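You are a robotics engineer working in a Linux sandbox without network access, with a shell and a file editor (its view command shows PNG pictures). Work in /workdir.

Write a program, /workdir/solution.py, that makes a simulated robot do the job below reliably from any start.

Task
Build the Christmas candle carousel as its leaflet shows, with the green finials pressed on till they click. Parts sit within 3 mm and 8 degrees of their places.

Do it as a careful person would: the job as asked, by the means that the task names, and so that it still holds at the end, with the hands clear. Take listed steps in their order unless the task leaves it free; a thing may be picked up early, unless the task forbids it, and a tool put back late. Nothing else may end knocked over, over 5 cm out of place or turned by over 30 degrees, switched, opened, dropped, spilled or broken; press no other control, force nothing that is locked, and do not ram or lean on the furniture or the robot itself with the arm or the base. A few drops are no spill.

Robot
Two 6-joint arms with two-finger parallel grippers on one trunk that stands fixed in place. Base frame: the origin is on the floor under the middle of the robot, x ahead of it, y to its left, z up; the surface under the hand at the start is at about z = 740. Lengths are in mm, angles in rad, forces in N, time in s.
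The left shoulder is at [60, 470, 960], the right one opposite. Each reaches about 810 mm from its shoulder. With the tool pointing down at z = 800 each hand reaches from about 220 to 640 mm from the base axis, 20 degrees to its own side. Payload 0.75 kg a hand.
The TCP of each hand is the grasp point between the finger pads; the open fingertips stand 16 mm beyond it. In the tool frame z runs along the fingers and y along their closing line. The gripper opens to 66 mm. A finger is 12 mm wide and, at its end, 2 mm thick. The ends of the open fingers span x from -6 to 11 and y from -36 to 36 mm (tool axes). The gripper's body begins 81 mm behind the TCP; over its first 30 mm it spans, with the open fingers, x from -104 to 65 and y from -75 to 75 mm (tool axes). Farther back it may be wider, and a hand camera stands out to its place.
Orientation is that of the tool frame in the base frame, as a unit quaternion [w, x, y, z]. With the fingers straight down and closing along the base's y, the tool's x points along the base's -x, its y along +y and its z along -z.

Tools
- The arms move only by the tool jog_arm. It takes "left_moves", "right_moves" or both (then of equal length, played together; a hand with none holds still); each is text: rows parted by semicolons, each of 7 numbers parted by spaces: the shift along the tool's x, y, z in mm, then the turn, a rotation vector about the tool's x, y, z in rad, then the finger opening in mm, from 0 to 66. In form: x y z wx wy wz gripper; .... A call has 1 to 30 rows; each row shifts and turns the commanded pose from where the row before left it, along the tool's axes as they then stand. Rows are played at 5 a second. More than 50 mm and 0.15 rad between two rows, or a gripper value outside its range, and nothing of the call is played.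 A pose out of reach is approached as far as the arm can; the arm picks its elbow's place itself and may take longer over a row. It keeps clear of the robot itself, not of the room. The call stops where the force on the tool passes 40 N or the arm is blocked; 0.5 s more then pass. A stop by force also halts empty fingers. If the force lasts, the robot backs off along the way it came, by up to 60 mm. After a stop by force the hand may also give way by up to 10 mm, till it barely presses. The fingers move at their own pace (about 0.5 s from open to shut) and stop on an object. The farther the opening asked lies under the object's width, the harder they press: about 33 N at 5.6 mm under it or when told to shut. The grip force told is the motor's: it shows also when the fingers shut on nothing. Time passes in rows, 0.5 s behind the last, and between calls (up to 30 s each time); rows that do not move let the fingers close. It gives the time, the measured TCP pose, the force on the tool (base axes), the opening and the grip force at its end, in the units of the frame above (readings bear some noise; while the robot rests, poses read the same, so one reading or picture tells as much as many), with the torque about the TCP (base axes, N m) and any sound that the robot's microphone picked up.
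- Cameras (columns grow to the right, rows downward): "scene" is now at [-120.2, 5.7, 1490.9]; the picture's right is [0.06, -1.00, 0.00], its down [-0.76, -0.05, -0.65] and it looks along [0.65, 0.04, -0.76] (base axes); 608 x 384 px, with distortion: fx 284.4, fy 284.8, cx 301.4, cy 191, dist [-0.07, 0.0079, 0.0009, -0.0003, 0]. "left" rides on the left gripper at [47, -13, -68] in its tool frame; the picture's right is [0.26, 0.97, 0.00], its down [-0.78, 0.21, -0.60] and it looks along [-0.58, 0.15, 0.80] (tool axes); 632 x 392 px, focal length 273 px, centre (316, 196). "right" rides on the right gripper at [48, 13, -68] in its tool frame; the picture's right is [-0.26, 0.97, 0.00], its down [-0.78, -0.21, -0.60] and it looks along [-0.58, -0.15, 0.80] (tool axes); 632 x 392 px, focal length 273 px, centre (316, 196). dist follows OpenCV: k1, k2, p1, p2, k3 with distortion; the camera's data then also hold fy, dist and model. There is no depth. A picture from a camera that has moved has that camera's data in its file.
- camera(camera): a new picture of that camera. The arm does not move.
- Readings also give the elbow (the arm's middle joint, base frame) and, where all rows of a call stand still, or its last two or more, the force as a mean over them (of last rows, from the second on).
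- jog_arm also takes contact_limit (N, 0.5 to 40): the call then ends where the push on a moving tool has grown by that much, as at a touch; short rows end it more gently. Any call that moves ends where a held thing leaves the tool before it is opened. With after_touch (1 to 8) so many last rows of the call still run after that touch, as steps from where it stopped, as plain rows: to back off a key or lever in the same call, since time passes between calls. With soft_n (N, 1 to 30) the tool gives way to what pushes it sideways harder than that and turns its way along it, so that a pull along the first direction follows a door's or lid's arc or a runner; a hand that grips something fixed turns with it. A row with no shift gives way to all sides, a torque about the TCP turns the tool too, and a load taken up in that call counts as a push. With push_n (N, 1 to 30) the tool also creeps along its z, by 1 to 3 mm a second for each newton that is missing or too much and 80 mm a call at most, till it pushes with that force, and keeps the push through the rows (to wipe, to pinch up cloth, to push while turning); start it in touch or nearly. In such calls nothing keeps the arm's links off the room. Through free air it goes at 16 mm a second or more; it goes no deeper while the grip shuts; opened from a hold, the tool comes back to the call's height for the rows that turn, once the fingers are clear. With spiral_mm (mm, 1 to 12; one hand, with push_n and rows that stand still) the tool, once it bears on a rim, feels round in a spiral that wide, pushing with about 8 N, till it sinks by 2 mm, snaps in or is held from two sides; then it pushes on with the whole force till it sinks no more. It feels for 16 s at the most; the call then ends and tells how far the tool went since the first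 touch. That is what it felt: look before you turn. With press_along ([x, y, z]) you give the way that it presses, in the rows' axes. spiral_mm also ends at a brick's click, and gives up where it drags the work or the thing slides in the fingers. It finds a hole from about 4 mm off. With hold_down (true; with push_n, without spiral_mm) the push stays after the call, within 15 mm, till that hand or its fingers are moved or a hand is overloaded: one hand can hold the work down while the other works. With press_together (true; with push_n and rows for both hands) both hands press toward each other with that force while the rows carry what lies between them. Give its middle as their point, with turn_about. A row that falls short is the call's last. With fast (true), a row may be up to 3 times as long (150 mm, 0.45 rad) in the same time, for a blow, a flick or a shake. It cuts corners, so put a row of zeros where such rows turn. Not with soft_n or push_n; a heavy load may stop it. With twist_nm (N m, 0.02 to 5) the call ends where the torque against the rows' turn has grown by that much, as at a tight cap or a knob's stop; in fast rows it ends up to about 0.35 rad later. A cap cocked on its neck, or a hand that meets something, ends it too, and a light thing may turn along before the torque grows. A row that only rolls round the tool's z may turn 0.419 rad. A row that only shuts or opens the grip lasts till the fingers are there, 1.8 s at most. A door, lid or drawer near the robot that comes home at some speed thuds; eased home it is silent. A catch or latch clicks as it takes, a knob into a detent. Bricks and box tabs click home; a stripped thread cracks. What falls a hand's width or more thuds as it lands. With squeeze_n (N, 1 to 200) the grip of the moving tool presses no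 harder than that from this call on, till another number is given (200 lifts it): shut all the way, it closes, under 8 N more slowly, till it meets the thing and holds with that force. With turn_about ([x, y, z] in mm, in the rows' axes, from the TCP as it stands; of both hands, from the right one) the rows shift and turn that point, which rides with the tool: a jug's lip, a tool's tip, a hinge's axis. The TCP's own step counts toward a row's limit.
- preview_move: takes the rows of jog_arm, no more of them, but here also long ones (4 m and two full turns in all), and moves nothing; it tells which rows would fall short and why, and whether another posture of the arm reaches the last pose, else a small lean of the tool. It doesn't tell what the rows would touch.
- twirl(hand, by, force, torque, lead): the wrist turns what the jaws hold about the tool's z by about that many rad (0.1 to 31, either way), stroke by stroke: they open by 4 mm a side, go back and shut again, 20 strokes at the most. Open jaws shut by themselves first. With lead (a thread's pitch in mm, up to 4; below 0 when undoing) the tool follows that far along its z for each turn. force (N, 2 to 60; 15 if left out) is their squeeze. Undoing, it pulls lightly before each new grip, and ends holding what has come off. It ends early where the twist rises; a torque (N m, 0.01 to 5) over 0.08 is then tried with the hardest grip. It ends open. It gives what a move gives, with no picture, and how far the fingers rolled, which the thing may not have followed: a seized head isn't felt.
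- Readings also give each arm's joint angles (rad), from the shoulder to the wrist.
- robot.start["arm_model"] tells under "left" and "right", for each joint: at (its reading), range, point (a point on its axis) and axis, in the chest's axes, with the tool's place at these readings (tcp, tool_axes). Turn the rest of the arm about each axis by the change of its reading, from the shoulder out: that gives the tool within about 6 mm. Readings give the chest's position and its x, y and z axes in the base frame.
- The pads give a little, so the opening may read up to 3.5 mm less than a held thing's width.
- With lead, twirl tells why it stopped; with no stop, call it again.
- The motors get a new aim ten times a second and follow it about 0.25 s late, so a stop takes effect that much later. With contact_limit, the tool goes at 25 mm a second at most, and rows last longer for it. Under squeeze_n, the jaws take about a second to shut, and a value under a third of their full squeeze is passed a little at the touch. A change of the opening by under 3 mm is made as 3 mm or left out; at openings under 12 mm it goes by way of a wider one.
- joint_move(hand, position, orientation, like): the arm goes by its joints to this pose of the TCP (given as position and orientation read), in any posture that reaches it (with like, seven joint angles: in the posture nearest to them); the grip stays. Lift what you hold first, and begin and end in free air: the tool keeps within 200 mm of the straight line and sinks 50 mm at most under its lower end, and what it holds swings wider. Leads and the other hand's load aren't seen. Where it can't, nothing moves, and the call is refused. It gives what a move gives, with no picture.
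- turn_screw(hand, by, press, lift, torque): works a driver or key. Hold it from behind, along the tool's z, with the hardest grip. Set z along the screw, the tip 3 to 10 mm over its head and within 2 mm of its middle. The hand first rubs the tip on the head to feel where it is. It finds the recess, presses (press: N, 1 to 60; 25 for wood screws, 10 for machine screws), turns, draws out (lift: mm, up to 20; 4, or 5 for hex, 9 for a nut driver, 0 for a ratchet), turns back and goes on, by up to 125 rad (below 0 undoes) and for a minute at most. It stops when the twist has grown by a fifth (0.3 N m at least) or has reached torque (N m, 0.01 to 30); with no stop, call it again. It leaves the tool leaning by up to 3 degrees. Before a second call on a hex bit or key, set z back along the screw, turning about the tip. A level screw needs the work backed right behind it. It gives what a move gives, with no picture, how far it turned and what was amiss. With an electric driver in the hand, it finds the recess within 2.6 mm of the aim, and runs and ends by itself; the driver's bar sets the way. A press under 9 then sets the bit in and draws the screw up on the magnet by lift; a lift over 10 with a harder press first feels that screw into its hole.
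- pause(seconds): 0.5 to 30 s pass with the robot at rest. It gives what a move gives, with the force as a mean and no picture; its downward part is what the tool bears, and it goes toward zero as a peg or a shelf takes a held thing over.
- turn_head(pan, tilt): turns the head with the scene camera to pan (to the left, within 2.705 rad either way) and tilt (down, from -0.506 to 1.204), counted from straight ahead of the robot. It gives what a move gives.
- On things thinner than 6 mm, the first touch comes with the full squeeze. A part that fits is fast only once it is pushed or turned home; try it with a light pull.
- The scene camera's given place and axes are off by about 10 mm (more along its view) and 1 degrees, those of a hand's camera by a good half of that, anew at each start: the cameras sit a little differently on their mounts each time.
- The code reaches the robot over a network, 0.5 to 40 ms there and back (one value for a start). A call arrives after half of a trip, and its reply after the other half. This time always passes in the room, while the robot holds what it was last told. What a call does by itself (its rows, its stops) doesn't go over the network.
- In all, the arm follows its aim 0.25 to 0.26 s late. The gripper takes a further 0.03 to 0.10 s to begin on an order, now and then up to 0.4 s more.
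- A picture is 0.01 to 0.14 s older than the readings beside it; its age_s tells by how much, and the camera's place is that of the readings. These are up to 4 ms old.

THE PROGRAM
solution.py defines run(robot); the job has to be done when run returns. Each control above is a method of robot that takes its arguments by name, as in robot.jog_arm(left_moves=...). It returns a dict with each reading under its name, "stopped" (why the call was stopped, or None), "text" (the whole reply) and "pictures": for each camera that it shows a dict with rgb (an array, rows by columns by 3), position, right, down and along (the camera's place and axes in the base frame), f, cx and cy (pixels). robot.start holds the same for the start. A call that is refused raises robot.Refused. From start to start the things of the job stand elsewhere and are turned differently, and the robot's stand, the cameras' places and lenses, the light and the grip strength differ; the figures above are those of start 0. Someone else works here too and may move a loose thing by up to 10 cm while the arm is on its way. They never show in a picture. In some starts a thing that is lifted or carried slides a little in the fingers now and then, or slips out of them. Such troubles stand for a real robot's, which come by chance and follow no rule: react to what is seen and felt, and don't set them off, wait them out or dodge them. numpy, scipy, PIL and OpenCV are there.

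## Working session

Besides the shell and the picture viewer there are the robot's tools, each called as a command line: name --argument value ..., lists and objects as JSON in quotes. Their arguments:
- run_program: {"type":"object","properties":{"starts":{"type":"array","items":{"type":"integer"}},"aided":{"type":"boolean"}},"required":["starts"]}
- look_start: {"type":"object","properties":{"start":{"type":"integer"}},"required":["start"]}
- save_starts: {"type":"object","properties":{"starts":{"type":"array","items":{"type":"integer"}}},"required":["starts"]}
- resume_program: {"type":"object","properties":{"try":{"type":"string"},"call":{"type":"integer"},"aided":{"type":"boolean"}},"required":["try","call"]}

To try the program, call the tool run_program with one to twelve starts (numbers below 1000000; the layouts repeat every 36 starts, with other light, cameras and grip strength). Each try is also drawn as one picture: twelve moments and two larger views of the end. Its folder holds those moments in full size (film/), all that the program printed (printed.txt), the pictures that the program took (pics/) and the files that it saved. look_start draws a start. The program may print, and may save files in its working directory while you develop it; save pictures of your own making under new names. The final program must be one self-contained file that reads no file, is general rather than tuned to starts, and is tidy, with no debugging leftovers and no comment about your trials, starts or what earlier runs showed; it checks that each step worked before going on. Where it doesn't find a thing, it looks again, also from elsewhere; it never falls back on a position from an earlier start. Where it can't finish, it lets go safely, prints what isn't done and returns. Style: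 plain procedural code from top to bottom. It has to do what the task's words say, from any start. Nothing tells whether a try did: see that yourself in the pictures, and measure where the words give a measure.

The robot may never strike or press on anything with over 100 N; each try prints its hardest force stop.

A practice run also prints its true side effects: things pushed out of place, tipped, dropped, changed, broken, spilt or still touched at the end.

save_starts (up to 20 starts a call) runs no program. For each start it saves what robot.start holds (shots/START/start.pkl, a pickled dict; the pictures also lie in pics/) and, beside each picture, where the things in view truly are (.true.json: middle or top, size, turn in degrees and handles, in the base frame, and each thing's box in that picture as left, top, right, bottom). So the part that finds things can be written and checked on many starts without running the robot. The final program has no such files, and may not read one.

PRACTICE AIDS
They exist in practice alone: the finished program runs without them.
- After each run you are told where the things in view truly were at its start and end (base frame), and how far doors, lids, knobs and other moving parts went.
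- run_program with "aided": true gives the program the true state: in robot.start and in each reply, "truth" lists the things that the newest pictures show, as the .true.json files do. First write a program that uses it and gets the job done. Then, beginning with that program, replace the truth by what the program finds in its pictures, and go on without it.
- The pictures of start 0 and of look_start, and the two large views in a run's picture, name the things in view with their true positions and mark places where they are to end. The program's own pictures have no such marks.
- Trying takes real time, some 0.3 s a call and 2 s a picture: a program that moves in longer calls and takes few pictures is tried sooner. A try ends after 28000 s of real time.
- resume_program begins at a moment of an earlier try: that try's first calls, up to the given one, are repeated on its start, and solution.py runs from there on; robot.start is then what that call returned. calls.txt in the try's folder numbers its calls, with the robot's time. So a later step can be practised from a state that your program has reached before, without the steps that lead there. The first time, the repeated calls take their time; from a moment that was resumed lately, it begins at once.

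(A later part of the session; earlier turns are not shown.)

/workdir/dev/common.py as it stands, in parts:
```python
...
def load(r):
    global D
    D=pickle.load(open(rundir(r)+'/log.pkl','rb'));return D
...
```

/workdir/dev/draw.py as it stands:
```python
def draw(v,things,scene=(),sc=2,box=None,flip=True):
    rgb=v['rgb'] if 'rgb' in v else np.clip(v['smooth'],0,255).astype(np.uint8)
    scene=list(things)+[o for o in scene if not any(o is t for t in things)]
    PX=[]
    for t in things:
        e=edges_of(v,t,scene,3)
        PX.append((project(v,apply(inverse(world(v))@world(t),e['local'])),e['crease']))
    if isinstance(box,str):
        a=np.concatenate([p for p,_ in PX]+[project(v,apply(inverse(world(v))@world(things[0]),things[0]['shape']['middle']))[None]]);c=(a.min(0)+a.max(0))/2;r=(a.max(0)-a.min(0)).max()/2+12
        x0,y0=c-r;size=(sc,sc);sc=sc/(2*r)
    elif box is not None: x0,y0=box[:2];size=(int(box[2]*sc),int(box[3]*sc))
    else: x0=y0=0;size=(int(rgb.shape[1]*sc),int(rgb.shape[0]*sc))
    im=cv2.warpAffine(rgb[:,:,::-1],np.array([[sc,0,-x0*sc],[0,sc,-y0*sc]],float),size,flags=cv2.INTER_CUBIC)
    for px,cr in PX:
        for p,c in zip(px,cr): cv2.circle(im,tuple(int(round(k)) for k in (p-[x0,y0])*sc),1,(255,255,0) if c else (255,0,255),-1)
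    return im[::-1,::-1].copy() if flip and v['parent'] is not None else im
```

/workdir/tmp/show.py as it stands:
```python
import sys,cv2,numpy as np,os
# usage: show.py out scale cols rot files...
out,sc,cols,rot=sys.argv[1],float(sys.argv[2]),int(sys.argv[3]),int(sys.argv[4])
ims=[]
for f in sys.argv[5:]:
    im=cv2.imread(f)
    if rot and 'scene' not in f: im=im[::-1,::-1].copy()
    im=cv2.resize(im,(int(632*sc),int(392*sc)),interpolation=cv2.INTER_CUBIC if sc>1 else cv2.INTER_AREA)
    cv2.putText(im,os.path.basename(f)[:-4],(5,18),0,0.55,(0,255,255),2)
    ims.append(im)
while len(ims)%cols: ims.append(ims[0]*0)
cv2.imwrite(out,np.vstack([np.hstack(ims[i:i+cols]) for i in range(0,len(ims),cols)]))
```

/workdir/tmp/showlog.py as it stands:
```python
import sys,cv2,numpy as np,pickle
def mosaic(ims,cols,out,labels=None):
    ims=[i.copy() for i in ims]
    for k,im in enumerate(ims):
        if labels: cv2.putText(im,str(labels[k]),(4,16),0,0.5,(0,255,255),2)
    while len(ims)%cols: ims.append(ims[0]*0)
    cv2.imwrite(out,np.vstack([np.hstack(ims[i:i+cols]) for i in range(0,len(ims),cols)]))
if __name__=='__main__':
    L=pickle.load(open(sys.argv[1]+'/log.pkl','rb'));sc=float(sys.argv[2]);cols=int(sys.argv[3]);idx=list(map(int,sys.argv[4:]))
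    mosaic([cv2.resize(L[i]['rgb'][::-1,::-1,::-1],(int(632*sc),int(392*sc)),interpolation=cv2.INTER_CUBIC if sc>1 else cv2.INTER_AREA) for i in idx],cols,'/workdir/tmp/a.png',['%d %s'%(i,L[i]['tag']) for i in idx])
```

```bash
cd /workdir && ls -la runs/028_start163 runs/028_start166 | head -70; W=170 ./lg 28_163 | head -120
```

```text
runs/028_start163:
total 27548
drwxr-xr-x  2 agent agent     4096 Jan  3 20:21 .
drwxr-xr-x 96 agent agent     4096 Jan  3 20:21 ..
-rw-r--r--  1 agent agent    20134 Jan  1  1970 calls.txt
-rw-r--r--  1 agent agent  1526516 Jan  1  1970 film.png
-rw-r--r--  1 agent agent 26508458 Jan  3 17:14 log.pkl
-rw-r--r--  1 agent agent    26914 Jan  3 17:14 log.txt
-rw-r--r--  1 agent agent      326 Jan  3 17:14 printed.txt
-rw-r--r--  1 agent agent   107787 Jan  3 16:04 solution.py

runs/028_start166:
total 14016
drwxr-xr-x  2 agent agent     4096 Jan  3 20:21 .
drwxr-xr-x 96 agent agent     4096 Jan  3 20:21 ..
-rw-r--r--  1 agent agent    11818 Jan  1  1970 calls.txt
-rw-r--r--  1 agent agent  1563042 Jan  1  1970 film.png
-rw-r--r--  1 agent agent 12635576 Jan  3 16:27 log.pkl
-rw-r--r--  1 agent agent    16056 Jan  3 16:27 log.txt
-rw-r--r--  1 agent agent      322 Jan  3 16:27 printed.txt
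-rw-r--r--  1 agent agent   107787 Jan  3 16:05 solution.py
[c8 v1] mount left [-0.7 -5.48 -0.28 -0.26 10.69 -3.32] 0.63
[c50 v13] offsets left 12 1.44 [0.01 -11.9 -0.94 -13.95 7.48 -29.02] [481.82 -42.53 740.]
[c54 v14] mount right [-4.53 6.21 3.91 -2.7 -6.32 24.] 0.61
[c95 v26] offsets right 12 1.69 [-7.19 6.79 3.37 23.04 0.6 36.13] [483.71 -39.98 740.]
[c134 v36] SAVE surveyed
[c134 v36] track rack [(0.71), (0.71)] [479.92 195.64 756.82] by [0.73 -0.52 -1.18]
[c134 v36] track board [(0.79), (0.79)] [464.66 -324.82 756.78] by [1.24 1.32 -1.23]
[c134 v36] track leaflet [(0.84)] [743.78 -38.16 866.4] by [-4.23 50.44 -0.63]
[c134 v36] stock pillar [-80.72 -81.51 6.12] 0.83
[c134 v36] stock pillar [-27.06 -81.96 6.26] 0.87
[c134 v36] stock pillar [26.98 -81.17 6.24] 0.87
[c134 v36] stock pillar [80.88 -80.89 6.31] 0.87
[c134 v36] stock candle [-82.16 -27.53 5.46] 0.52
[c134 v36] stock candle [-27.18 -26.83 6.35] 0.79
[c134 v36] stock candle [26.81 -26.96 6.24] 0.88
[c134 v36] stock candle [81.11 -26.89 6.29] 0.92
[c134 v36] cloth 93 (array([468., 384., 750.]), array([660., 528., 840.]))
[c134 v36] spot platform [554. -239. 803.] 0.00 0.95
[c134 v36] spot cross [373. -332. 768.] 0.00 0.93
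[c134 v36] spot rotor [556. -441. 777.] 0.00 0.83
[c134 v36] spot singer [592. 106. 752.] 1.00 0.80
[c134 v36] spot finial [434. 99. 764.] 96.00 0.77
[c134 v36] spot finial [599. 190. 750.] 0.00 0.70
[c134 v36] spot singer [425. 177. 770.] 1.00 0.72
[c134 v36] spot finial [552. 310. 748.] 98.00 0.69
[c134 v36] spot singer [403. 215. 770.] 0.00 0.74
[c157 v42] spot finial [311. 347. 751.] 146.00 0.34
[c164 v44] track finial [(0.27), (0.23)] [311.05 347.32 751.44] by [0. 0. 0.]
[c164 v44] examine finial [303.58 354.03 747.23] 96.25 0.90 moved [-7.46 6.71 -4.21]
[c164 v44] SAVE found
[c164 v44] SAVE s0
[c164 v44] base off [34.29 -10.96 -0. 0. 0. -0.46]
[c164 v44] hold cup left at [484. 49. 758.] lean 0 grasp 5 alpha 7 bent 1 open 36.40 cost 0.63
[c164 v44] hold cup left at [484. 49. 758.] lean 0 grasp 5 alpha 7 bent 1 open 36.40 cost 0.63
[c169 v45] approach cup 0.81 [0.13 0.06 0.36 0. -0. 0.]
[c173 v46] approach cup 0.76 [0.1 0.04 0.53 0. -0. -0.]
[c177 v46] drag miss [1.81 -1.83 -0.68 0. 0. -0.] 20.40
[c178 v46] drag miss [0.19 -1.14 -0.24 0. 0. 0.01] 20.40
[c179 v46] drag miss [0.18 -1.14 -0.23 0. -0. 0.] 20.40
[c188 v48] track base [(0.91), (0.91)] [449.13 -43.98 757.01] by [1.06 1.34 -0.37]
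[c188 v48] base off [1.55 0.8 0.01 0. -0. -0.]
[c197 v50] track platform [(0.92), (0.92)] [554.14 -238.66 802.77] by [0.37 -0.05 -0.71]
[c197 v50] examine platform [554.14 -238.66 802.76] 0.08 0.92 moved [0.24 -0.16 -0.71]
[c197 v50] plan platform total [0.75] direct [0.75] pick [0.16] seat [0.1 0.12]
[c197 v50] hold platform right at [554. -239. 763.] lean 0 grasp 0 alpha 30 bent 1 open 29.70 cost 0.19
[c197 v50] hold platform right at [449. -44. 778.] lean 0 grasp 0 alpha 30 bent 1 open 29.70 cost 0.12
[c203 v51] approach platform 0.88 [-0.04 -0.06 -0.34 0.01 0. -0.]
[c208 v52] approach platform 0.89 [-0.05 -0.38 -0.64 0.01 0. 0.]
[c212 v52] gripped 12.70 13.70 [32.08 1.16 59.23]
[c215 v52] ARRIVAL [-0. -0.05 -0.02 -0. -0.01 -0.01]
[c216 v52] ARRIVAL then [-0. -0.04 -0.02 -0. -0.01 -0.]
[c220 v54] in hand 0.15 0.11 [0. -0. -0. -0. -0. 0.]
[c220 v54] measure platform 1 0.22 base 0.69 shift [-0.81 1.72 -0.83 -0.02 0. -0.01] off [5.29 -15.27 60.32 -0.09 -0.02 -0.01] F [-2.6 -5.5 17.9]
[c223 v56] in hand 0.21 0.17 [0. 0. 0. -0. -0. -0.]
[c223 v56] measure platform 0 0.26 base 0.71 shift [0.38 0.31 0.22 0. -0.01 0.03] off [4.24 -14.04 49.45 -0.07 -0.03 0.04] F [-6.6 -8.5 17.4]
[c226 v58] in hand 0.21 0.18 [-0. 0. 0. 0. 0. -0.]
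[c226 v58] measure platform 0 0.24 base 0.73 shift [0.2 -0.38 0.48 -0.01 -0. 0.02] off [4.5 -14.72 49.95 -0.07 -0.02 0.03] F [-4.4 -5.8 18.]
[c229 v60] in hand 0.20 0.17 [0. 0. 0. 0. -0. -0.]
[c229 v60] measure platform 0 0.27 base 0.71 shift [-0.23 -0.68 0.13 -0.01 0. 0.01] off [5.02 -15.37 50.13 -0.08 -0.02 0.02] F [-6.7 -9.2 16.]
[c232 v62] in hand 0.22 0.16 [-0. 0. -0. 0. 0. 0.]
[c232 v62] measure platform 1 0.25 base 0.75 shift [0.16 -3.28 1.43 -0.02 0. -0.] off [4.47 -13.79 49.31 -0.08 -0.02 0.] F [-3.2 -4. 19.]
[c235 v64] in hand 0.22 0.17 [-0. 0. 0. -0. -0. 0.]
[c235 v64] measure platform 0 0.25 base 0.75 shift [0.03 0.12 0.99 -0.01 -0. -0.02] off [3.94 -14.96 49.87 -0.07 -0.03 -0.02] F [-6.6 -9.5 16.9]
[c238 v66] in hand 0.23 0.17 [-0. 0. 0. -0. -0. -0.]
[c238 v66] measure platform 0 0.26 base 0.73 shift [-0.32 -0.77 0.18 -0.01 0.01 -0.01] off [4.45 -14.68 49.21 -0.07 -0.02 -0.01] F [0. 0.4 20.7]
[c241 v68] in hand 0.23 0.18 [-0. 0. 0. -0. -0. 0.]
[c241 v68] measure platform 0 0.27 base 0.73 shift [-0. 0.05 -0.11 -0.01 -0. 0.] off [3.98 -14.43 48.53 -0.07 -0.03 0.01] F [0.9 1.9 20.]
[c244 v70] in hand 0.23 0.18 [-0. 0. 0. 0. 0. 0.]
[c244 v70] measure platform 1 0.27 base 0.71 shift [-0.73 -1.26 0.16 -0.01 0.01 -0.02] off [4.71 -14.71 48.31 -0.07 -0.01 -0.02] F [-6.2 -10. 16.3]
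[c247 v72] in hand 0.26 0.20 [-0. 0. 0. 0. 0. -0.]
[c247 v72] measure platform 0 0.28 base 0.75 shift [0.42 -0.32 0.23 -0.01 -0.01 0.01] off [3.81 -15.14 44.09 -0.07 -0.03 0.01] F [6.8 6.9 19.]
[c250 v74] in hand 0.24 0.20 [0. -0. 0. -0. -0. 0.]
[c250 v74] measure platform 1 0.28 base 0.72 shift [-0.06 -1.07 1.7 -0.01 0. 0.11] off [3.54 -13.84 44.67 -0.07 -0.02 0.11] F [-6.4 -10. 14.5]
[c253 v76] in hand 0.24 0.20 [0. 0. 0. -0. 0. -0.]
[c253 v76] measure platform 1 0.29 base 0.74 shift [-0.08 -3. 2.12 -0.03 0. 0.02] off [2.08 -14.7 46.12 -0.09 -0.01 0.02] F [-6.2 -9.9 13.8]
[c256 v78] in hand 0.25 0.19 [0. -0. 0. -0. -0. -0.]
[c256 v78] measure platform 1 0.29 base 0.74 shift [-0.25 -0.77 2.05 -0. 0. 0.01] off [2.31 -14.23 48.23 -0.07 -0.01 0.01] F [-5.6 -6.7 15.8]
[c259 v80] in hand 0.22 0.17 [-0. 0. 0. -0. 0. -0.]
[c259 v80] measure platform 1 0.29 base 0.76 shift [-0.68 -1.2 0.39 -0. 0.01 0.01] off [3.31 -14.25 48.59 -0.07 -0.01 0.02] F [5.9 4.7 22.]
[c262 v82] in hand 0.25 0.19 [0. -0. 0. -0. -0. -0.]
[c262 v82] measure platform 0 0.25 base 0.75 shift [0.69 -0.18 0.7 -0.01 -0.01 0.01] off [1.95 -14.42 46.74 -0.07 -0.03 0.01] F [5.5 5.1 21.1]
[c265 v84] in hand 0.25 0.19 [0. 0. 0. 0. -0. 0.]
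[c265 v84] measure platform 0 0.22 base 0.75 shift [0.32 -0.49 0.98 -0.01 -0.01 0.01] off [1.99 -14.88 47.46 -0.07 -0.02 0.02] F [-1.3 -4. 17.3]
[c268 v86] in hand 0.22 0.17 [-0. 0. 0. 0. 0. 0.]
[c268 v86] measure platform 1 0.30 base 0.76 shift [-0.64 -1.05 1.99 -0. 0.01 0.03] off [2.89 -14.45 49.44 -0.06 -0.01 0.03] F [-7.1 -11. 14.5]
[c271 v88] in hand 0.25 0.18 [-0. 0. -0. 0. -0. -0.]
[c271 v88] measure platform 0 0.24 base 0.75 shift [-0.1 -0.6 0.8 -0.01 0. 0.01] off [2.93 -14.04 49.05 -0.07 -0.01 0.02] F [5.2 3.5 20.8]
[c272 v88] TROUBLE the platform does not go in
[c272 v88] SAVE s1
[c274 v88] hold platform right at [554. -239. 762.] lean 1 grasp 0 alpha 20 bent 1 open 29.70 cost 0.12
[c275 v88] ARRIVAL [0.02 -0.02 -0.01 0. -0.01 -0.]
[c276 v88] ARRIVAL then [0.02 -0.02 -0.01 0. -0.01 -0.]
[c280 v90] in hand 0.16 0.10 [0. 0. -0. -0. -0. -0.]
[c280 v90] measure platform 3 0.17 base 0.92 shift [2.28 6.29 -0.67 0.12 -0. -0.01] off [20.13 11.59 49.7 0.1 -0.05 0.02] F [4.5 10. 16.2]
[c283 v92] in hand 0.17 0.11 [-0. -0. 0. -0. 0. -0.]
[c283 v92] measure platform 2 0.21 base 0.92 shift [-1.39 5.22 1.03 0.16 0.01 0.21] off [22.34 7.67 50.88 0.12 -0.04 0.25] F [6. 14.5 26.8]
[c286 v94] in hand 0.18 0.12 [0. -0. -0. 0. -0. 0.]
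[c286 v94] measure platform 3 0.20 base 0.93 shift [2.15 7.15 5.52 0.1 -0.03 0.] off [23.13 6.53 56.8 0.06 -0.09 0.04] F [-11.5 -3.5 21.4]
[c289 v96] in hand 0.18 0.14 [-0. -0. 0. -0. 0. 0.]
[c289 v96] measure platform 3 0.19 base 0.93 shift [0.14 2.87 6.58 0.05 0. 0.01] off [23.32 3.69 62.63 0. -0.06 0.05] F [-3.6 5.6 27.4]
[c290 v96] JOG right stopped in row 18 (right hand): the held thing left the tool; the commanded pose is now the measured one time: 438.4
left_position: [474.9, -27.3, 921.7]
left_orientation: [0.327, 0.571, 0.716, -0.234]
left_contact_force: [-6.8, 6.3, -1.5]
left_wrist_torque: [-0.16, -0.16, 0.21]
left_gripper_width: 66.0
left_grip_force: 0.1
left_joint angles: [0.759, 0.675, 0.0, 1.234, 0.717, 0.606, -1.056]
left_elbow:
[c290 v96] TROUBLE the platform is not in the fingers
[c290 v96] SAVE s2
[c291 v96] get clear right [-45.11 13.51 -27.65 38.79]
[c301 v98] track base [(0.91), (0.91)] [449.25 -44.11 757.07] by [0.02 0.99 -0.02]
[c309 v100] track platform [(0.04), (0.05)] [553.8 -240.09 816.] by [0. 0. 0.]
[c309 v100] examine platform [553.8 -240.09 816.] 0.80 0 moved [0. 0. 0.]
[c309 v100] spot platform [562. -165. 805.] 29.00 0.42
[c309 v100] spot platform [398. 409. 808.] 18.00 0.34
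[c309 v100] spot platform [401. 406. 809.] 18.00 0.33
[c309 v100] spot platform [370. 486. 798.] 1.00 0.30
[c316 v102] track platform [(0.08), (0.08)] [398.44 409.35 808.22] by [0. 0. 0.]
```

```bash
cd /workdir && cat dev/show.py dev/common.py; sed -n 208,224p runs/028_start163/calls.txt; cd dev && export OMP_NUM_THREADS=1 && python3 show.py 28_163 0.8 3 50 51 52 53 54 55
```

```text
# show.py run scale cols view ids...   (scale>5: crop round the first thing; suffix r = raw)
from common import *
D=load(sys.argv[1]);sc=float(sys.argv[2]);ims=[];labels=[]
for a in sys.argv[4:]:
    i=int(a.rstrip('r'));dr=[d for d in D['draws'] if any(k==i for k,_ in d['views'])]
    if dr:
        d=dr[-1];v=getview(i,dict(d['views'])[i])
        if d['tag']=='fingers': v['free'][:]=True
        mk=lambda L:[node(T,SHAPES[k] if k else v['parent']['shape']) for k,T in L]
        th=mk(d['things']);box=None;s=sc
        if sc>5:
            c=apply(inverse(world(v))@th[0]['T'],th[0]['shape']['middle']);r=(th[0]['shape']['reach']+15)*v['f']/max(c[2],50);c=project(v,c);s=sc/(2*r);box=(c[0]-r,c[1]-r,2*r+1e-6,2*r+1e-6)
        ims.append(draw(v,[] if a[-1]=='r' else th,mk(d['scene']),s,box));labels.append(f"{i} {d['tag']}")
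    else:
        v=getview(i);ims.append(draw(v,[],[],sc) if sc<5 else draw(v,[],[],sc/392,(120,0,392.001,392.001)));labels.append(str(i))
ims=[cv2.resize(m,ims[0].shape[1::-1]) for m in ims]
mosaic(ims,int(sys.argv[3]),'/workdir/tmp/a.png',labels)
import sys,pickle,glob,os,time,json
sys.path.insert(0,'/workdir/tmp');sys.path.insert(0,'/workdir')
def dbg(*a): pass
dbg_view=dbg_draw=dbg_save=dbg
for f in sorted(glob.glob('/workdir/src/*.py')): exec(compile(open(f).read(),f,'exec'))
np.set_printoptions(precision=2,suppress=True,linewidth=200)
from showlog import mosaic
exec(open('/workdir/dev/draw.py').read())
def truth(s):
    seen={}
    for f in glob.glob(f'/workdir/shots/{s%36}/pics/*.true.json'):
        for t in json.load(open(f))['things']: seen[t['name'],tuple(t['centre'])]=t
    return list(seen.values())
def rundir(r):
    if '_' not in str(r): return sorted(glob.glob(f'/workdir/runs/*_start{r}'))[-1]
    a,b=r.split('_');return glob.glob(f'/workdir/runs/{int(a):03d}_*start{b}')[0]
def load(r):
    global D
    D=pickle.load(open(rundir(r)+'/log.pkl','rb'));return D
def restore(k=-1):
    if isinstance(k,str): k=[i for i,s in enumerate(D['states']) if s[0].startswith(k)][-1]
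    a,t,s=pickle.loads(D['states'][k][2]);ARMS[:]=a;THINGS[:]=t;SURROUNDINGS[:]=s
    for t in THINGS: t['shape']=SHAPES[t['kind']];t.setdefault('drags',0);t.setdefault('presses',0)
def getview(i,T=None):
    d=D['views'][i];rgb=cv2.imdecode(d['jpg'],1)
    if d['arm'] is None: v=make_view(rgb,d['f'],d['centre'],d['T'] if T is None else T)
    else:
        if isinstance(T,str): T=tool_at(ARMS[d['arm']=='right'],d['q'])@d['mount']
        tool=node((d['T'] if T is None else T)@inverse(d['mount']),finger_shape(d['width']))
        v=make_view(rgb,d['f'],d['centre'],d['mount'],tool);v['free']&=~covered_by(v,[dict(tool,shape=finger_shape(d['width'],.9))],3)
    v['rgb']=rgb;v['id']=i;return v
208 270.7 s camera
209 272.7 s jog_arm
210 273.8 s jog_arm
211 274.8 s jog_arm
212 275.9 s jog_arm
213 277.9 s jog_arm
214 279.2 s joint_move
215 280.1 s joint_move
216 280.9 s joint_move
217 283.0 s joint_move
218 284.2 s jog_arm
219 284.2 s camera
220 284.2 s camera
221 291.1 s jog_arm
222 291.1 s camera
223 291.2 s camera
224 297.4 s jog_arm
```

View /workdir/tmp/a.png

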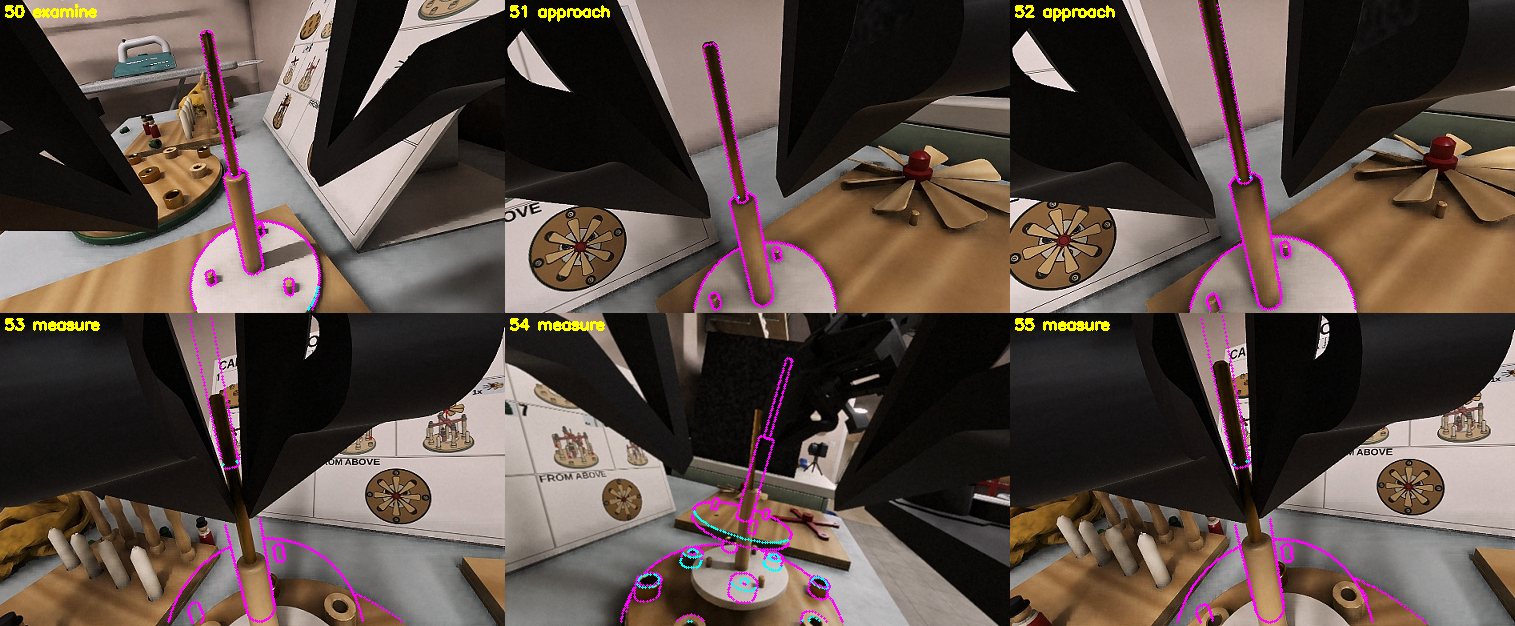

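```bash
cd /workdir && cat dev/hooks.py; cd dev && python3 -c "
from common import *
D=load('28_163');print(D.keys())
for k in D:
    print(k,len(D[k]))
"
```

```text
import pickle,traceback,time,os
np.set_printoptions(precision=2,suppress=True,linewidth=220)
DBG=dict(log=[],views=[],draws=[],calls=0,t=0,states=[],moves=[])
def dbg(*a):
    if not a or a[0] is None or a[0] is False or a[0] is np.False_: return
    if len(a)==1 and isinstance(a[0],tuple): a=a[0]
    DBG['log'].append('[c%d v%d] '%(DBG['calls'],len(DBG['views'])-1)+' '.join('%.2f'%x if isinstance(x,(float,np.floating)) else str(x) for x in a))
def dbg_view(view,rgb,arm):
    view['id']=len(DBG['views'])
    DBG['views'].append(dict(jpg=cv2.imencode('.jpg',np.clip(rgb+.5,0,255).astype(np.uint8),[cv2.IMWRITE_JPEG_QUALITY,94,cv2.IMWRITE_JPEG_SAMPLING_FACTOR,cv2.IMWRITE_JPEG_SAMPLING_FACTOR_444])[1],f=view['f'],centre=view['centre'],T=world(view),arm=arm and arm['name'],q=arm and arm['q'],width=arm and arm['width'],mount=arm and arm['mount'],command=arm and arm['command'],call=DBG['calls']))
def dbg_draw(tag,views,things):
    DBG['draws'].append(dict(tag=tag,views=[(v['id'],world(v)) for v in views],things=[(t.get('kind'),world(t)) for t in things],scene=[(t['kind'],world(t)) for t in THINGS if not any(t is o for o in things)]))
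def dbg_state():
    return pickle.dumps(([{k:v for k,v in a.items() if k!='robot'} for a in ARMS],THINGS,SURROUNDINGS))
def dbg_save(tag):
    DBG['states'].append((tag,DBG['calls'],dbg_state()));dbg('SAVE',tag)
class DbgRobot:
    def __init__(s,r): s.r=r;s.start=r.start;s.Refused=r.Refused
    def __getattr__(s,n):
        def f(**k):
            DBG['calls']+=1
            DBG['moves'].append(('refused',k,{}))
            r=getattr(s.r,n)(**k);DBG['moves'].pop()
            if 'time' in r: DBG['t']=r['time']
            DBG['moves'].append((n,k,{a:b for a,b in r.items() if a!='pictures'}))
            return r
        return f
def dbg_wrap(run):
    def f(robot):
        t0=time.time()
        try: run(DbgRobot(robot))
        except Exception: dbg(traceback.format_exc());print(traceback.format_exc().splitlines()[-1])
        dbg('END calls',DBG['calls'],'robot s',DBG['t'],'real',time.time()-t0,'cpu',time.process_time());print(DBG['log'][-1])
        dbg_save('end')
        open('log.txt','w').write('\n'.join(DBG['log'])+'\n');pickle.dump(DBG,open('log.pkl','wb'))
    return f
dict_keys(['log', 'views', 'draws', 'calls', 't', 'states', 'moves'])
log 351
views 283
draws 115Traceback (most recent call last):
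  File "<string>", line 5, in <module>
    print(k,len(D[k]))
            ~~~^^^^^^
TypeError: object of type 'int' has no len()
```

```bash
cd /workdir && cat src/h_find.py
```

```text
# ---------------------------------------------------------------- finding things

def describe(count, colour, heart, tilts=(0,), spins=(0,), depth=0, proof=0.45):
    """A kind of thing: how many there are, its main colour and the height of that colour's middle, the tilts (degrees)
    in which it may rest, the turns about its axis that look different, how deep it may stand in a hole, and how well
    pictures must bear it out."""
    return dict(count=count, colour=colour, heart=heart, tilts=np.radians(tilts), spins=np.array(spins), depth=depth,
                proof=proof)


KINDS = dict(base=describe(1, WOOD, 17, spins=around(8, np.pi / 2)),
             board=describe(1, WOOD, 18, spins=around(30, np.pi)),
             rack=describe(1, WOOD, 18, spins=around(15, np.pi / 2)),
             leaflet=describe(1, PALE, 150, proof=0.4),
             cross=describe(1, RED, 11, spins=around(12, np.pi / 2), proof=0.4),
             rotor=describe(1, RED, 18, spins=around(5, np.pi / 4), proof=0.33),
             platform=describe(1, WOOD, 40, (0, 15), around(8, 2 * np.pi / 3), depth=11.5),
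             pillar=describe(4, WOOD, 85, (0, 9, 90), depth=11.8, proof=0.7),
             candle=describe(4, CREAM, 37, (0, 90), depth=11.8, proof=0.58),
             singer=describe(3, RED, 14, (0, 91.5, 36, 62, 118, 145)),
             finial=describe(4, GREEN, 10, (0, 99, 50, 140, 180)))
TOOL_DOUBT = np.array([0.6, 0.6, 0.6, 0.002, 0.002, 0.002])


def standing_on(kind, T, floor):
    """The pose T, raised or lowered till a thing of this kind touches the floor."""
    radius, height = SHAPES[kind]['cones'][:, 4:6].T
    return rise(floor - (height * T[2, 2] - radius * np.sin(lean(T))).min(initial=0) - T[2, 3]) @ T


def stances(kind):
    """The ways in which a thing of this kind may rest on a floor at height 0."""
    about, found = KINDS[kind], []
    for tilt in about['tilts']:
        headings = around(int(np.sin(tilt) * (8 + SHAPES[kind]['reach'] / 2))) if tilt else about['spins']
        floors = {0, -about['depth'] * (tilt < 0.2)}
        found += [standing_on(kind, rz(a) @ ry(tilt), floor) for a in headings for floor in floors]
    return np.array(found)


def every(kind):
    return [thing for thing in THINGS if thing['kind'] == kind]


def in_place(kind):
    return [part for part in every(kind) if part['seated']]


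def the(kind):
    return every(kind)[0]


def make_thing(kind, T, parent=None):
    return node(T, SHAPES[kind], parent, kind=kind, seated=False, sure=False, presses=0)


def heart(thing):
    return apply(world(thing), [0, 0, KINDS[thing['kind']]['heart']])


def loosely(thing, sideways, upward, tilt, spin):
    """A thing with the spread of its pose, given in the room's axes, as fit wants it."""
    axes = np.kron(np.eye(2), world(thing)[:3, :3])
    return thing, axes.T @ np.diag(np.square([sideways, sideways, upward, tilt, tilt, spin])) @ axes


def backdrop():
    return SURROUNDINGS[:1] + THINGS


def skin_of(view, thing, edges, scene):
    """Points on a thing that the view should show, with their colours."""
    T = inverse(world(view)) @ world(thing)
    pixels = project(view, apply(T, edges['local']))
    rays = sight(view, grid(*np.linspace(pixels.min(0), pixels.max(0), 16)[1:-1].T))
    depth, colour, owner = cast_all(view, scene, rays)
    return apply(inverse(T), rays[owner == 0] * depth[owner == 0, None]), colour[owner == 0]


def likeness(view, thing, scene, shifts):
    """For the thing shifted by each of these: how well its edges and how well its colours agree with the view."""
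    scene = [thing] + [other for other in scene if other is not thing]
    edges = edges_of(view, thing, scene, 5.0)
    if len(edges['local']) < 6:
        return np.zeros((2, len(shifts)))
    skin, colours = skin_of(view, thing, edges, scene)
    to_camera = inverse(world(view))
    moved = (shifts @ to_camera[:3, :3].T).astype(np.float32)
    on_edge, on_skin = (project(view, apply(to_camera @ world(thing), points).astype(np.float32)[:, None] + moved)
                        for points in (edges['local'], skin))
    seen = in_sight(view, on_skin)
    agree = (seen & (value_at(view['colours'], on_skin) >> colours[:, None])).sum(0)
    return np.array([edge_scores(view, edges, on_edge), agree / (0.7 * seen.sum(0) + 0.3 * len(skin) + 1)])


def covered_by(view, things, margin):
    """Which pixels of the view these things cover."""
    height, width = view['free'].shape
    rows, columns = np.arange(1, height, 3), np.arange(1, width, 3)
    owner = cast_all(view, things, sight(view, grid(rows, columns)[:, ::-1]))[2].reshape(len(rows), len(columns))
    covered = cv2.resize((owner >= 0).astype(np.float32), (width, height))
    return cv2.dilate(covered, np.ones((2 * margin + 1,) * 2)) > 0.5


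def on_level(view, pixels, height):
    """Where the rays of these pixels meet a level plane."""
    camera = world(view)
    rays = sight(view, pixels) @ camera[:3, :3].T
    return camera[:3, 3] + rays * (height - camera[2, 3]) / np.minimum(rays[:, 2:], -1e-3)


def flat_things():
    return every('base') + every('rack') + every('board')


def floor_under(points):
    """Height of the table, board or base under the points."""
    return TABLE_TOP + BOARD * (distances(points * [1, 1, 0] + [0, 0, TABLE_TOP + 14], flat_things()) < 1)


def sunk(thing):
    """How deep a thing seems to stick in the floor under it."""
    return (standing_on(thing['kind'], world(thing), floor_under(heart(thing))) - world(thing))[2, 3]


def guesses(view, kind, middle, reach):
    """The poses, with their scores, in which the view is most like showing one more thing of this kind."""
    about, poses = KINDS[kind], stances(kind)
    hearts = apply(poses, [0, 0, about['heart']])
    view = dict(view, free=view['free'] & ~covered_by(view, resting(*flat_things()), 1))
    mask = (view['colours'] >> about['colour']) & view['free']
    mask = cv2.morphologyEx(cv2.morphologyEx(mask, cv2.MORPH_OPEN, np.ones((3, 3))), cv2.MORPH_CLOSE, np.ones((13, 13)))
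    pixels = np.argwhere(mask[::2, ::2])[:, ::-1] * 2
    tile = pixels // 60 @ [1, 100]
    found = []
    for floor in (TABLE_TOP, TABLE_TOP + BOARD):
        places = on_level(view, pixels, floor + np.median(hearts[:, 2]))
        inside = (np.abs(places[:, :2] - middle) < reach).all(1)
        for number in np.unique(tile[inside & (floor_under(places) == floor)]):
            for stance, to_heart in zip(poses, hearts):
                feet = on_level(view, pixels[inside & (tile == number)], floor + to_heart[2]) - to_heart
                thing = make_thing(kind, shift(feet.mean(0)) @ stance)
                edges, colours = likeness(view, thing, SURROUNDINGS[:1] + flat_things(), feet - feet.mean(0))
                score = edges * colours ** 2
                found.append((score.max(), shift(feet[score.argmax()]) @ stance))
    return sorted(found, key=lambda guess: -guess[0])[:60]


def seek(view, thing, sideways, upward=0, spins=(0,)):
    """The pose near a thing's own at which the view is most like showing it."""
    T = world(thing)
    step = max(2 * length(T[:3, 3] - world(view)[:3, 3]) / view['f'], sideways / 14)
    across = np.arange(-sideways, sideways + step / 2, step)
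    shifts = grid(across, across, np.linspace(-upward, upward, 2 * int(upward / step / 2) + 1))
    best, best_score = T, 0
    for spin in spins:
        trial = node(shift(T[:3, 3]) @ rz(spin) @ shift(-T[:3, 3]) @ T, thing['shape'])
        edges, colours = likeness(view, trial, [other for other in backdrop() if other is not thing], shifts)
        score = edges * colours ** 2 * (1 - 0.1 * (length(shifts) / sideways) ** 2)
        if score.max() > best_score:
            best, best_score = shift(shifts[score.argmax()]) @ trial['T'], score.max()
    return best


def support(views, thing):
    """How well, from 0 to 1, the views bear out that the thing is where it is thought to be."""
    scene = [thing] + [other for other in backdrop() if other is not thing]
    total, weights = 0.0, 0.2
    for view in views:
        edges = edges_of(view, thing, scene)
        if len(edges['local']):
            pixels = project(view, apply(inverse(world(view)) @ world(thing), edges['local']))
            offset, distinct = find_edges(view, edges, pixels, 3)
            hits = np.average(np.minimum(1.5 * distinct, 1) * np.clip(2 - np.abs(offset), 0, 1),
                              weights=np.where(edges['crease'], 0.2, 1))
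            weight = min(len(pixels) / 60, 2)
            total += weight * hits * min(1.15 * likeness(view, thing, scene, np.zeros((1, 3)))[1, 0], 1)
            weights += weight
    return total / weights


def best_views(views, thing, count):
    scene = [thing] + [other for other in backdrop() if other is not thing]
    return sorted(views, key=lambda view: -len(edges_of(view, thing, scene, 5.0)['local']))[:count]


def refine(views, thing):
    """Fits a resting thing to the views that show it best, and returns how well they bear it out."""
    tilt = 0.003 if thing['kind'] not in HANDLING else 0.02 if lean(world(thing)) < 0.2 else 0.15
    views = best_views(views, thing, 5)
    fit(views[:4], [thing], [loosely(thing, 6, 1 + 15 * tilt, tilt, 0.3)], backdrop(), (6, 4, 3, 2))
    return support(views, thing)


def track(views, thing, reach, spins=(0,)):
    """Looks for a known thing within reach of its place; tells whether it is there, and then notes its pose."""
    start = thing['T']
    trials = [(min(KINDS[thing['kind']]['proof'] - 0.05, 0.42), start)]
    for view in best_views(views, thing, 2):
        hang(thing, thing['parent'], seek(view, thing, reach, 0, spins))
        trials.append((refine(views, thing), thing['T']))
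        thing['T'] = start
    thing['T'] = max(trials, key=lambda trial: trial[0])[1]
    dbg('track', thing['kind'], [round(t[0], 2) for t in trials[1:]], heart(thing), 'by', thing['T'][:3, 3] - start[:3, 3])
    return thing['T'] is not start


def missing(kind):
    return KINDS[kind]['count'] - len(every(kind))


def candidates(view, views, kind, middle, reach):
    """Things of a kind that this view may show, the one that all the views bear out best first."""
    found = []
    for score, T in guesses(view, kind, middle, reach):
        thing = make_thing(kind, T)
        if score > 0.17 and len(found) < 20 and sum(length(heart(thing) - heart(other)) < 20 for _, other in found) < 7:
            refine([view], thing)
            score = refine(views, thing)
            odd = (sunk(thing) > KINDS[kind]['depth'] + 6 and lean(thing['T']) < 0.2
                   or distances(heart(thing), SURROUNDINGS[1:]) == 0)
            found.append((score - 0.25 * odd, thing))
    return sorted(found, key=lambda entry: -entry[0])


def table_area():
    """The middle and the half lengths of the table's part on which things may lie."""
    return heart(the('base'))[:2] + [0, 40], np.array([235, 550])


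def spot(view, views, kind):
    """Adds the missing things of a kind that this view shows; returns the best of the doubtful ones, if any."""
    taken, doubtful = [], []
    for score, thing in candidates(view, views, kind, *table_area()):
        ray = unit(apply(inverse(world(view)), [heart(thing)]))
        if missing(kind) and distances(heart(thing), resting()) > 2 and cast_all(view, taken, ray)[2] < 0:
            dbg(score > 0.3 and ('spot', kind, heart(thing).round(), np.degrees(lean(thing['T'])).round(), score))
            if score > KINDS[kind]['proof']:
                taken.append(thing)
                THINGS.append(thing)
            elif score > 0.28:
                doubtful.append(thing)
    return doubtful[:1]


def stock_rack(views):
    """Adds the pillars and candles in the rack's holes, whichever way round the rack lies."""
    stocks = [[make_thing(kind, rz(a) @ shift([x, y, BOARD - KINDS[kind]['depth']]), the('rack'))
               for kind, x in (('pillar', 81), ('candle', 27)) for y in (-81, -27, 27, 81)] for a in around(4)]
    THINGS.extend(max(stocks, key=lambda stock: sum(support(views, thing) for thing in stock)))


def look_closely(part):
    """Looks at a part from two sides, and keeps it among the things only if it is there. Returns the views."""
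    kind, middle, views, azimuth = part['kind'], heart(part), [], None
    for slope in (1.2, 0.7):
        with suppress(Trouble):
            views.append(view_of(middle, (150, 190, 240, 300), slope, azimuth=azimuth, ignored=[part]))
            azimuth = heading(middle - world(views[0])[:3, 3]) + np.array([-1.4, 1.4])
    score = refine(views, part) if track(views, part, 15) else 0
    THINGS[:] = [thing for thing in THINGS if thing is not part]
    for view in views if score < 0.75 or kind == 'finial' else []:
        for better, other in candidates(view, views, kind, middle[:2], 35)[:1]:
            if better > max(score, KINDS[kind]['proof'] - 0.05):
                score = better
                hang(part, None, other['T'])
    dbg('examine', kind, heart(part), np.degrees(lean(world(part))), score, 'moved', heart(part) - middle)
    dbg_draw('examine', views, [part])
    if score > 0:
        part['sure'] = True
        THINGS.append(part)
    return views


def hunt(kinds, middle, views):
    """Looks the table over, first round the middle, till no thing of these kinds is missing."""
    cells = grid(*(np.arange(place - half + 20, place + half - 10, 20) for place, half in zip(*table_area())), [0])
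    cells[:, 2] = floor_under(cells) + 10
    unseen = 0.01 + np.exp(-(length(cells[:, :2] - middle[:2]) / 150) ** 2)
    nearness = np.exp(-(length(cells[:, None] - cells) / 50) ** 2)
    used, doubtful, tried = 0, [], []
    for number in range(20):
        for view in views[used:]:
            for kind in filter(missing, kinds):
                doubtful += spot(view, views, kind)
            points = apply(inverse(world(view)), cells)
            shown = in_sight(view, project(view, points)) & (cast_all(view, THINGS, unit(points))[0] > length(points))
            unseen *= 1 - shown * np.minimum(0.8, (200 / length(points)) ** 2)
        if not any(map(missing, kinds)):
            return
        used = len(views)
        doubtful = [part for part in doubtful if missing(part['kind']) and distances(heart(part), resting() + tried) > 5]
        if doubtful and number % 2 == 0:
            tried.append(doubtful.pop())
            views += look_closely(tried[-1])
        else:
            best = np.argmax(nearness @ unseen * np.sqrt(unseen))
            sights = cells[np.argsort(-nearness[best] * unseen)[:3]]
            unseen *= 1 - 0.4 * nearness[best]
            with suppress(Trouble):
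                views.append(view_of(cells[best], (200, 240, 290, 340), (1.3, 0.9)[number % 2], sights=sights))
    raise Trouble('not to be found: ' + ', '.join(filter(missing, kinds)))


def examine(part):
    """Makes sure of where a part is."""
    hunt([part['kind']], heart(part), look_closely(part))


def find_cloth(views):
    """Adds to the surroundings the space that looks yellow from all sides."""
    cells = grid(range(260, 760, 16), range(-560, 860, 16), TABLE_TOP + np.arange(10, 110, 10))
    seen, yellow = np.zeros((2, len(cells)))
    for view in views:
        mask = cv2.morphologyEx((view['colours'] >> YELLOW) & 1, cv2.MORPH_CLOSE, np.ones((15, 15)))
        pixels = project(view, apply(inverse(world(view)), cells))
        seen += in_sight(view, pixels)
        yellow += in_sight(view, pixels) & value_at(cv2.morphologyEx(mask, cv2.MORPH_OPEN, np.ones((11, 11))), pixels)
    solid = (yellow >= np.maximum(0.8 * seen, 3)) & (floor_under(cells) == TABLE_TOP)
    filled = cells[np.minimum.accumulate(solid.reshape(-1, 10), 1).ravel()]
    columns = {(x, y): (x, y, 0, 0, 11, TABLE_TOP, z + 5) for x, y, z in filled}
    dbg('cloth', len(columns), len(columns) and (filled.min(0), filled.max(0)))
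    if columns:
        SURROUNDINGS.append(node(np.eye(4), make_shape(bulk=list(columns.values()))))
```

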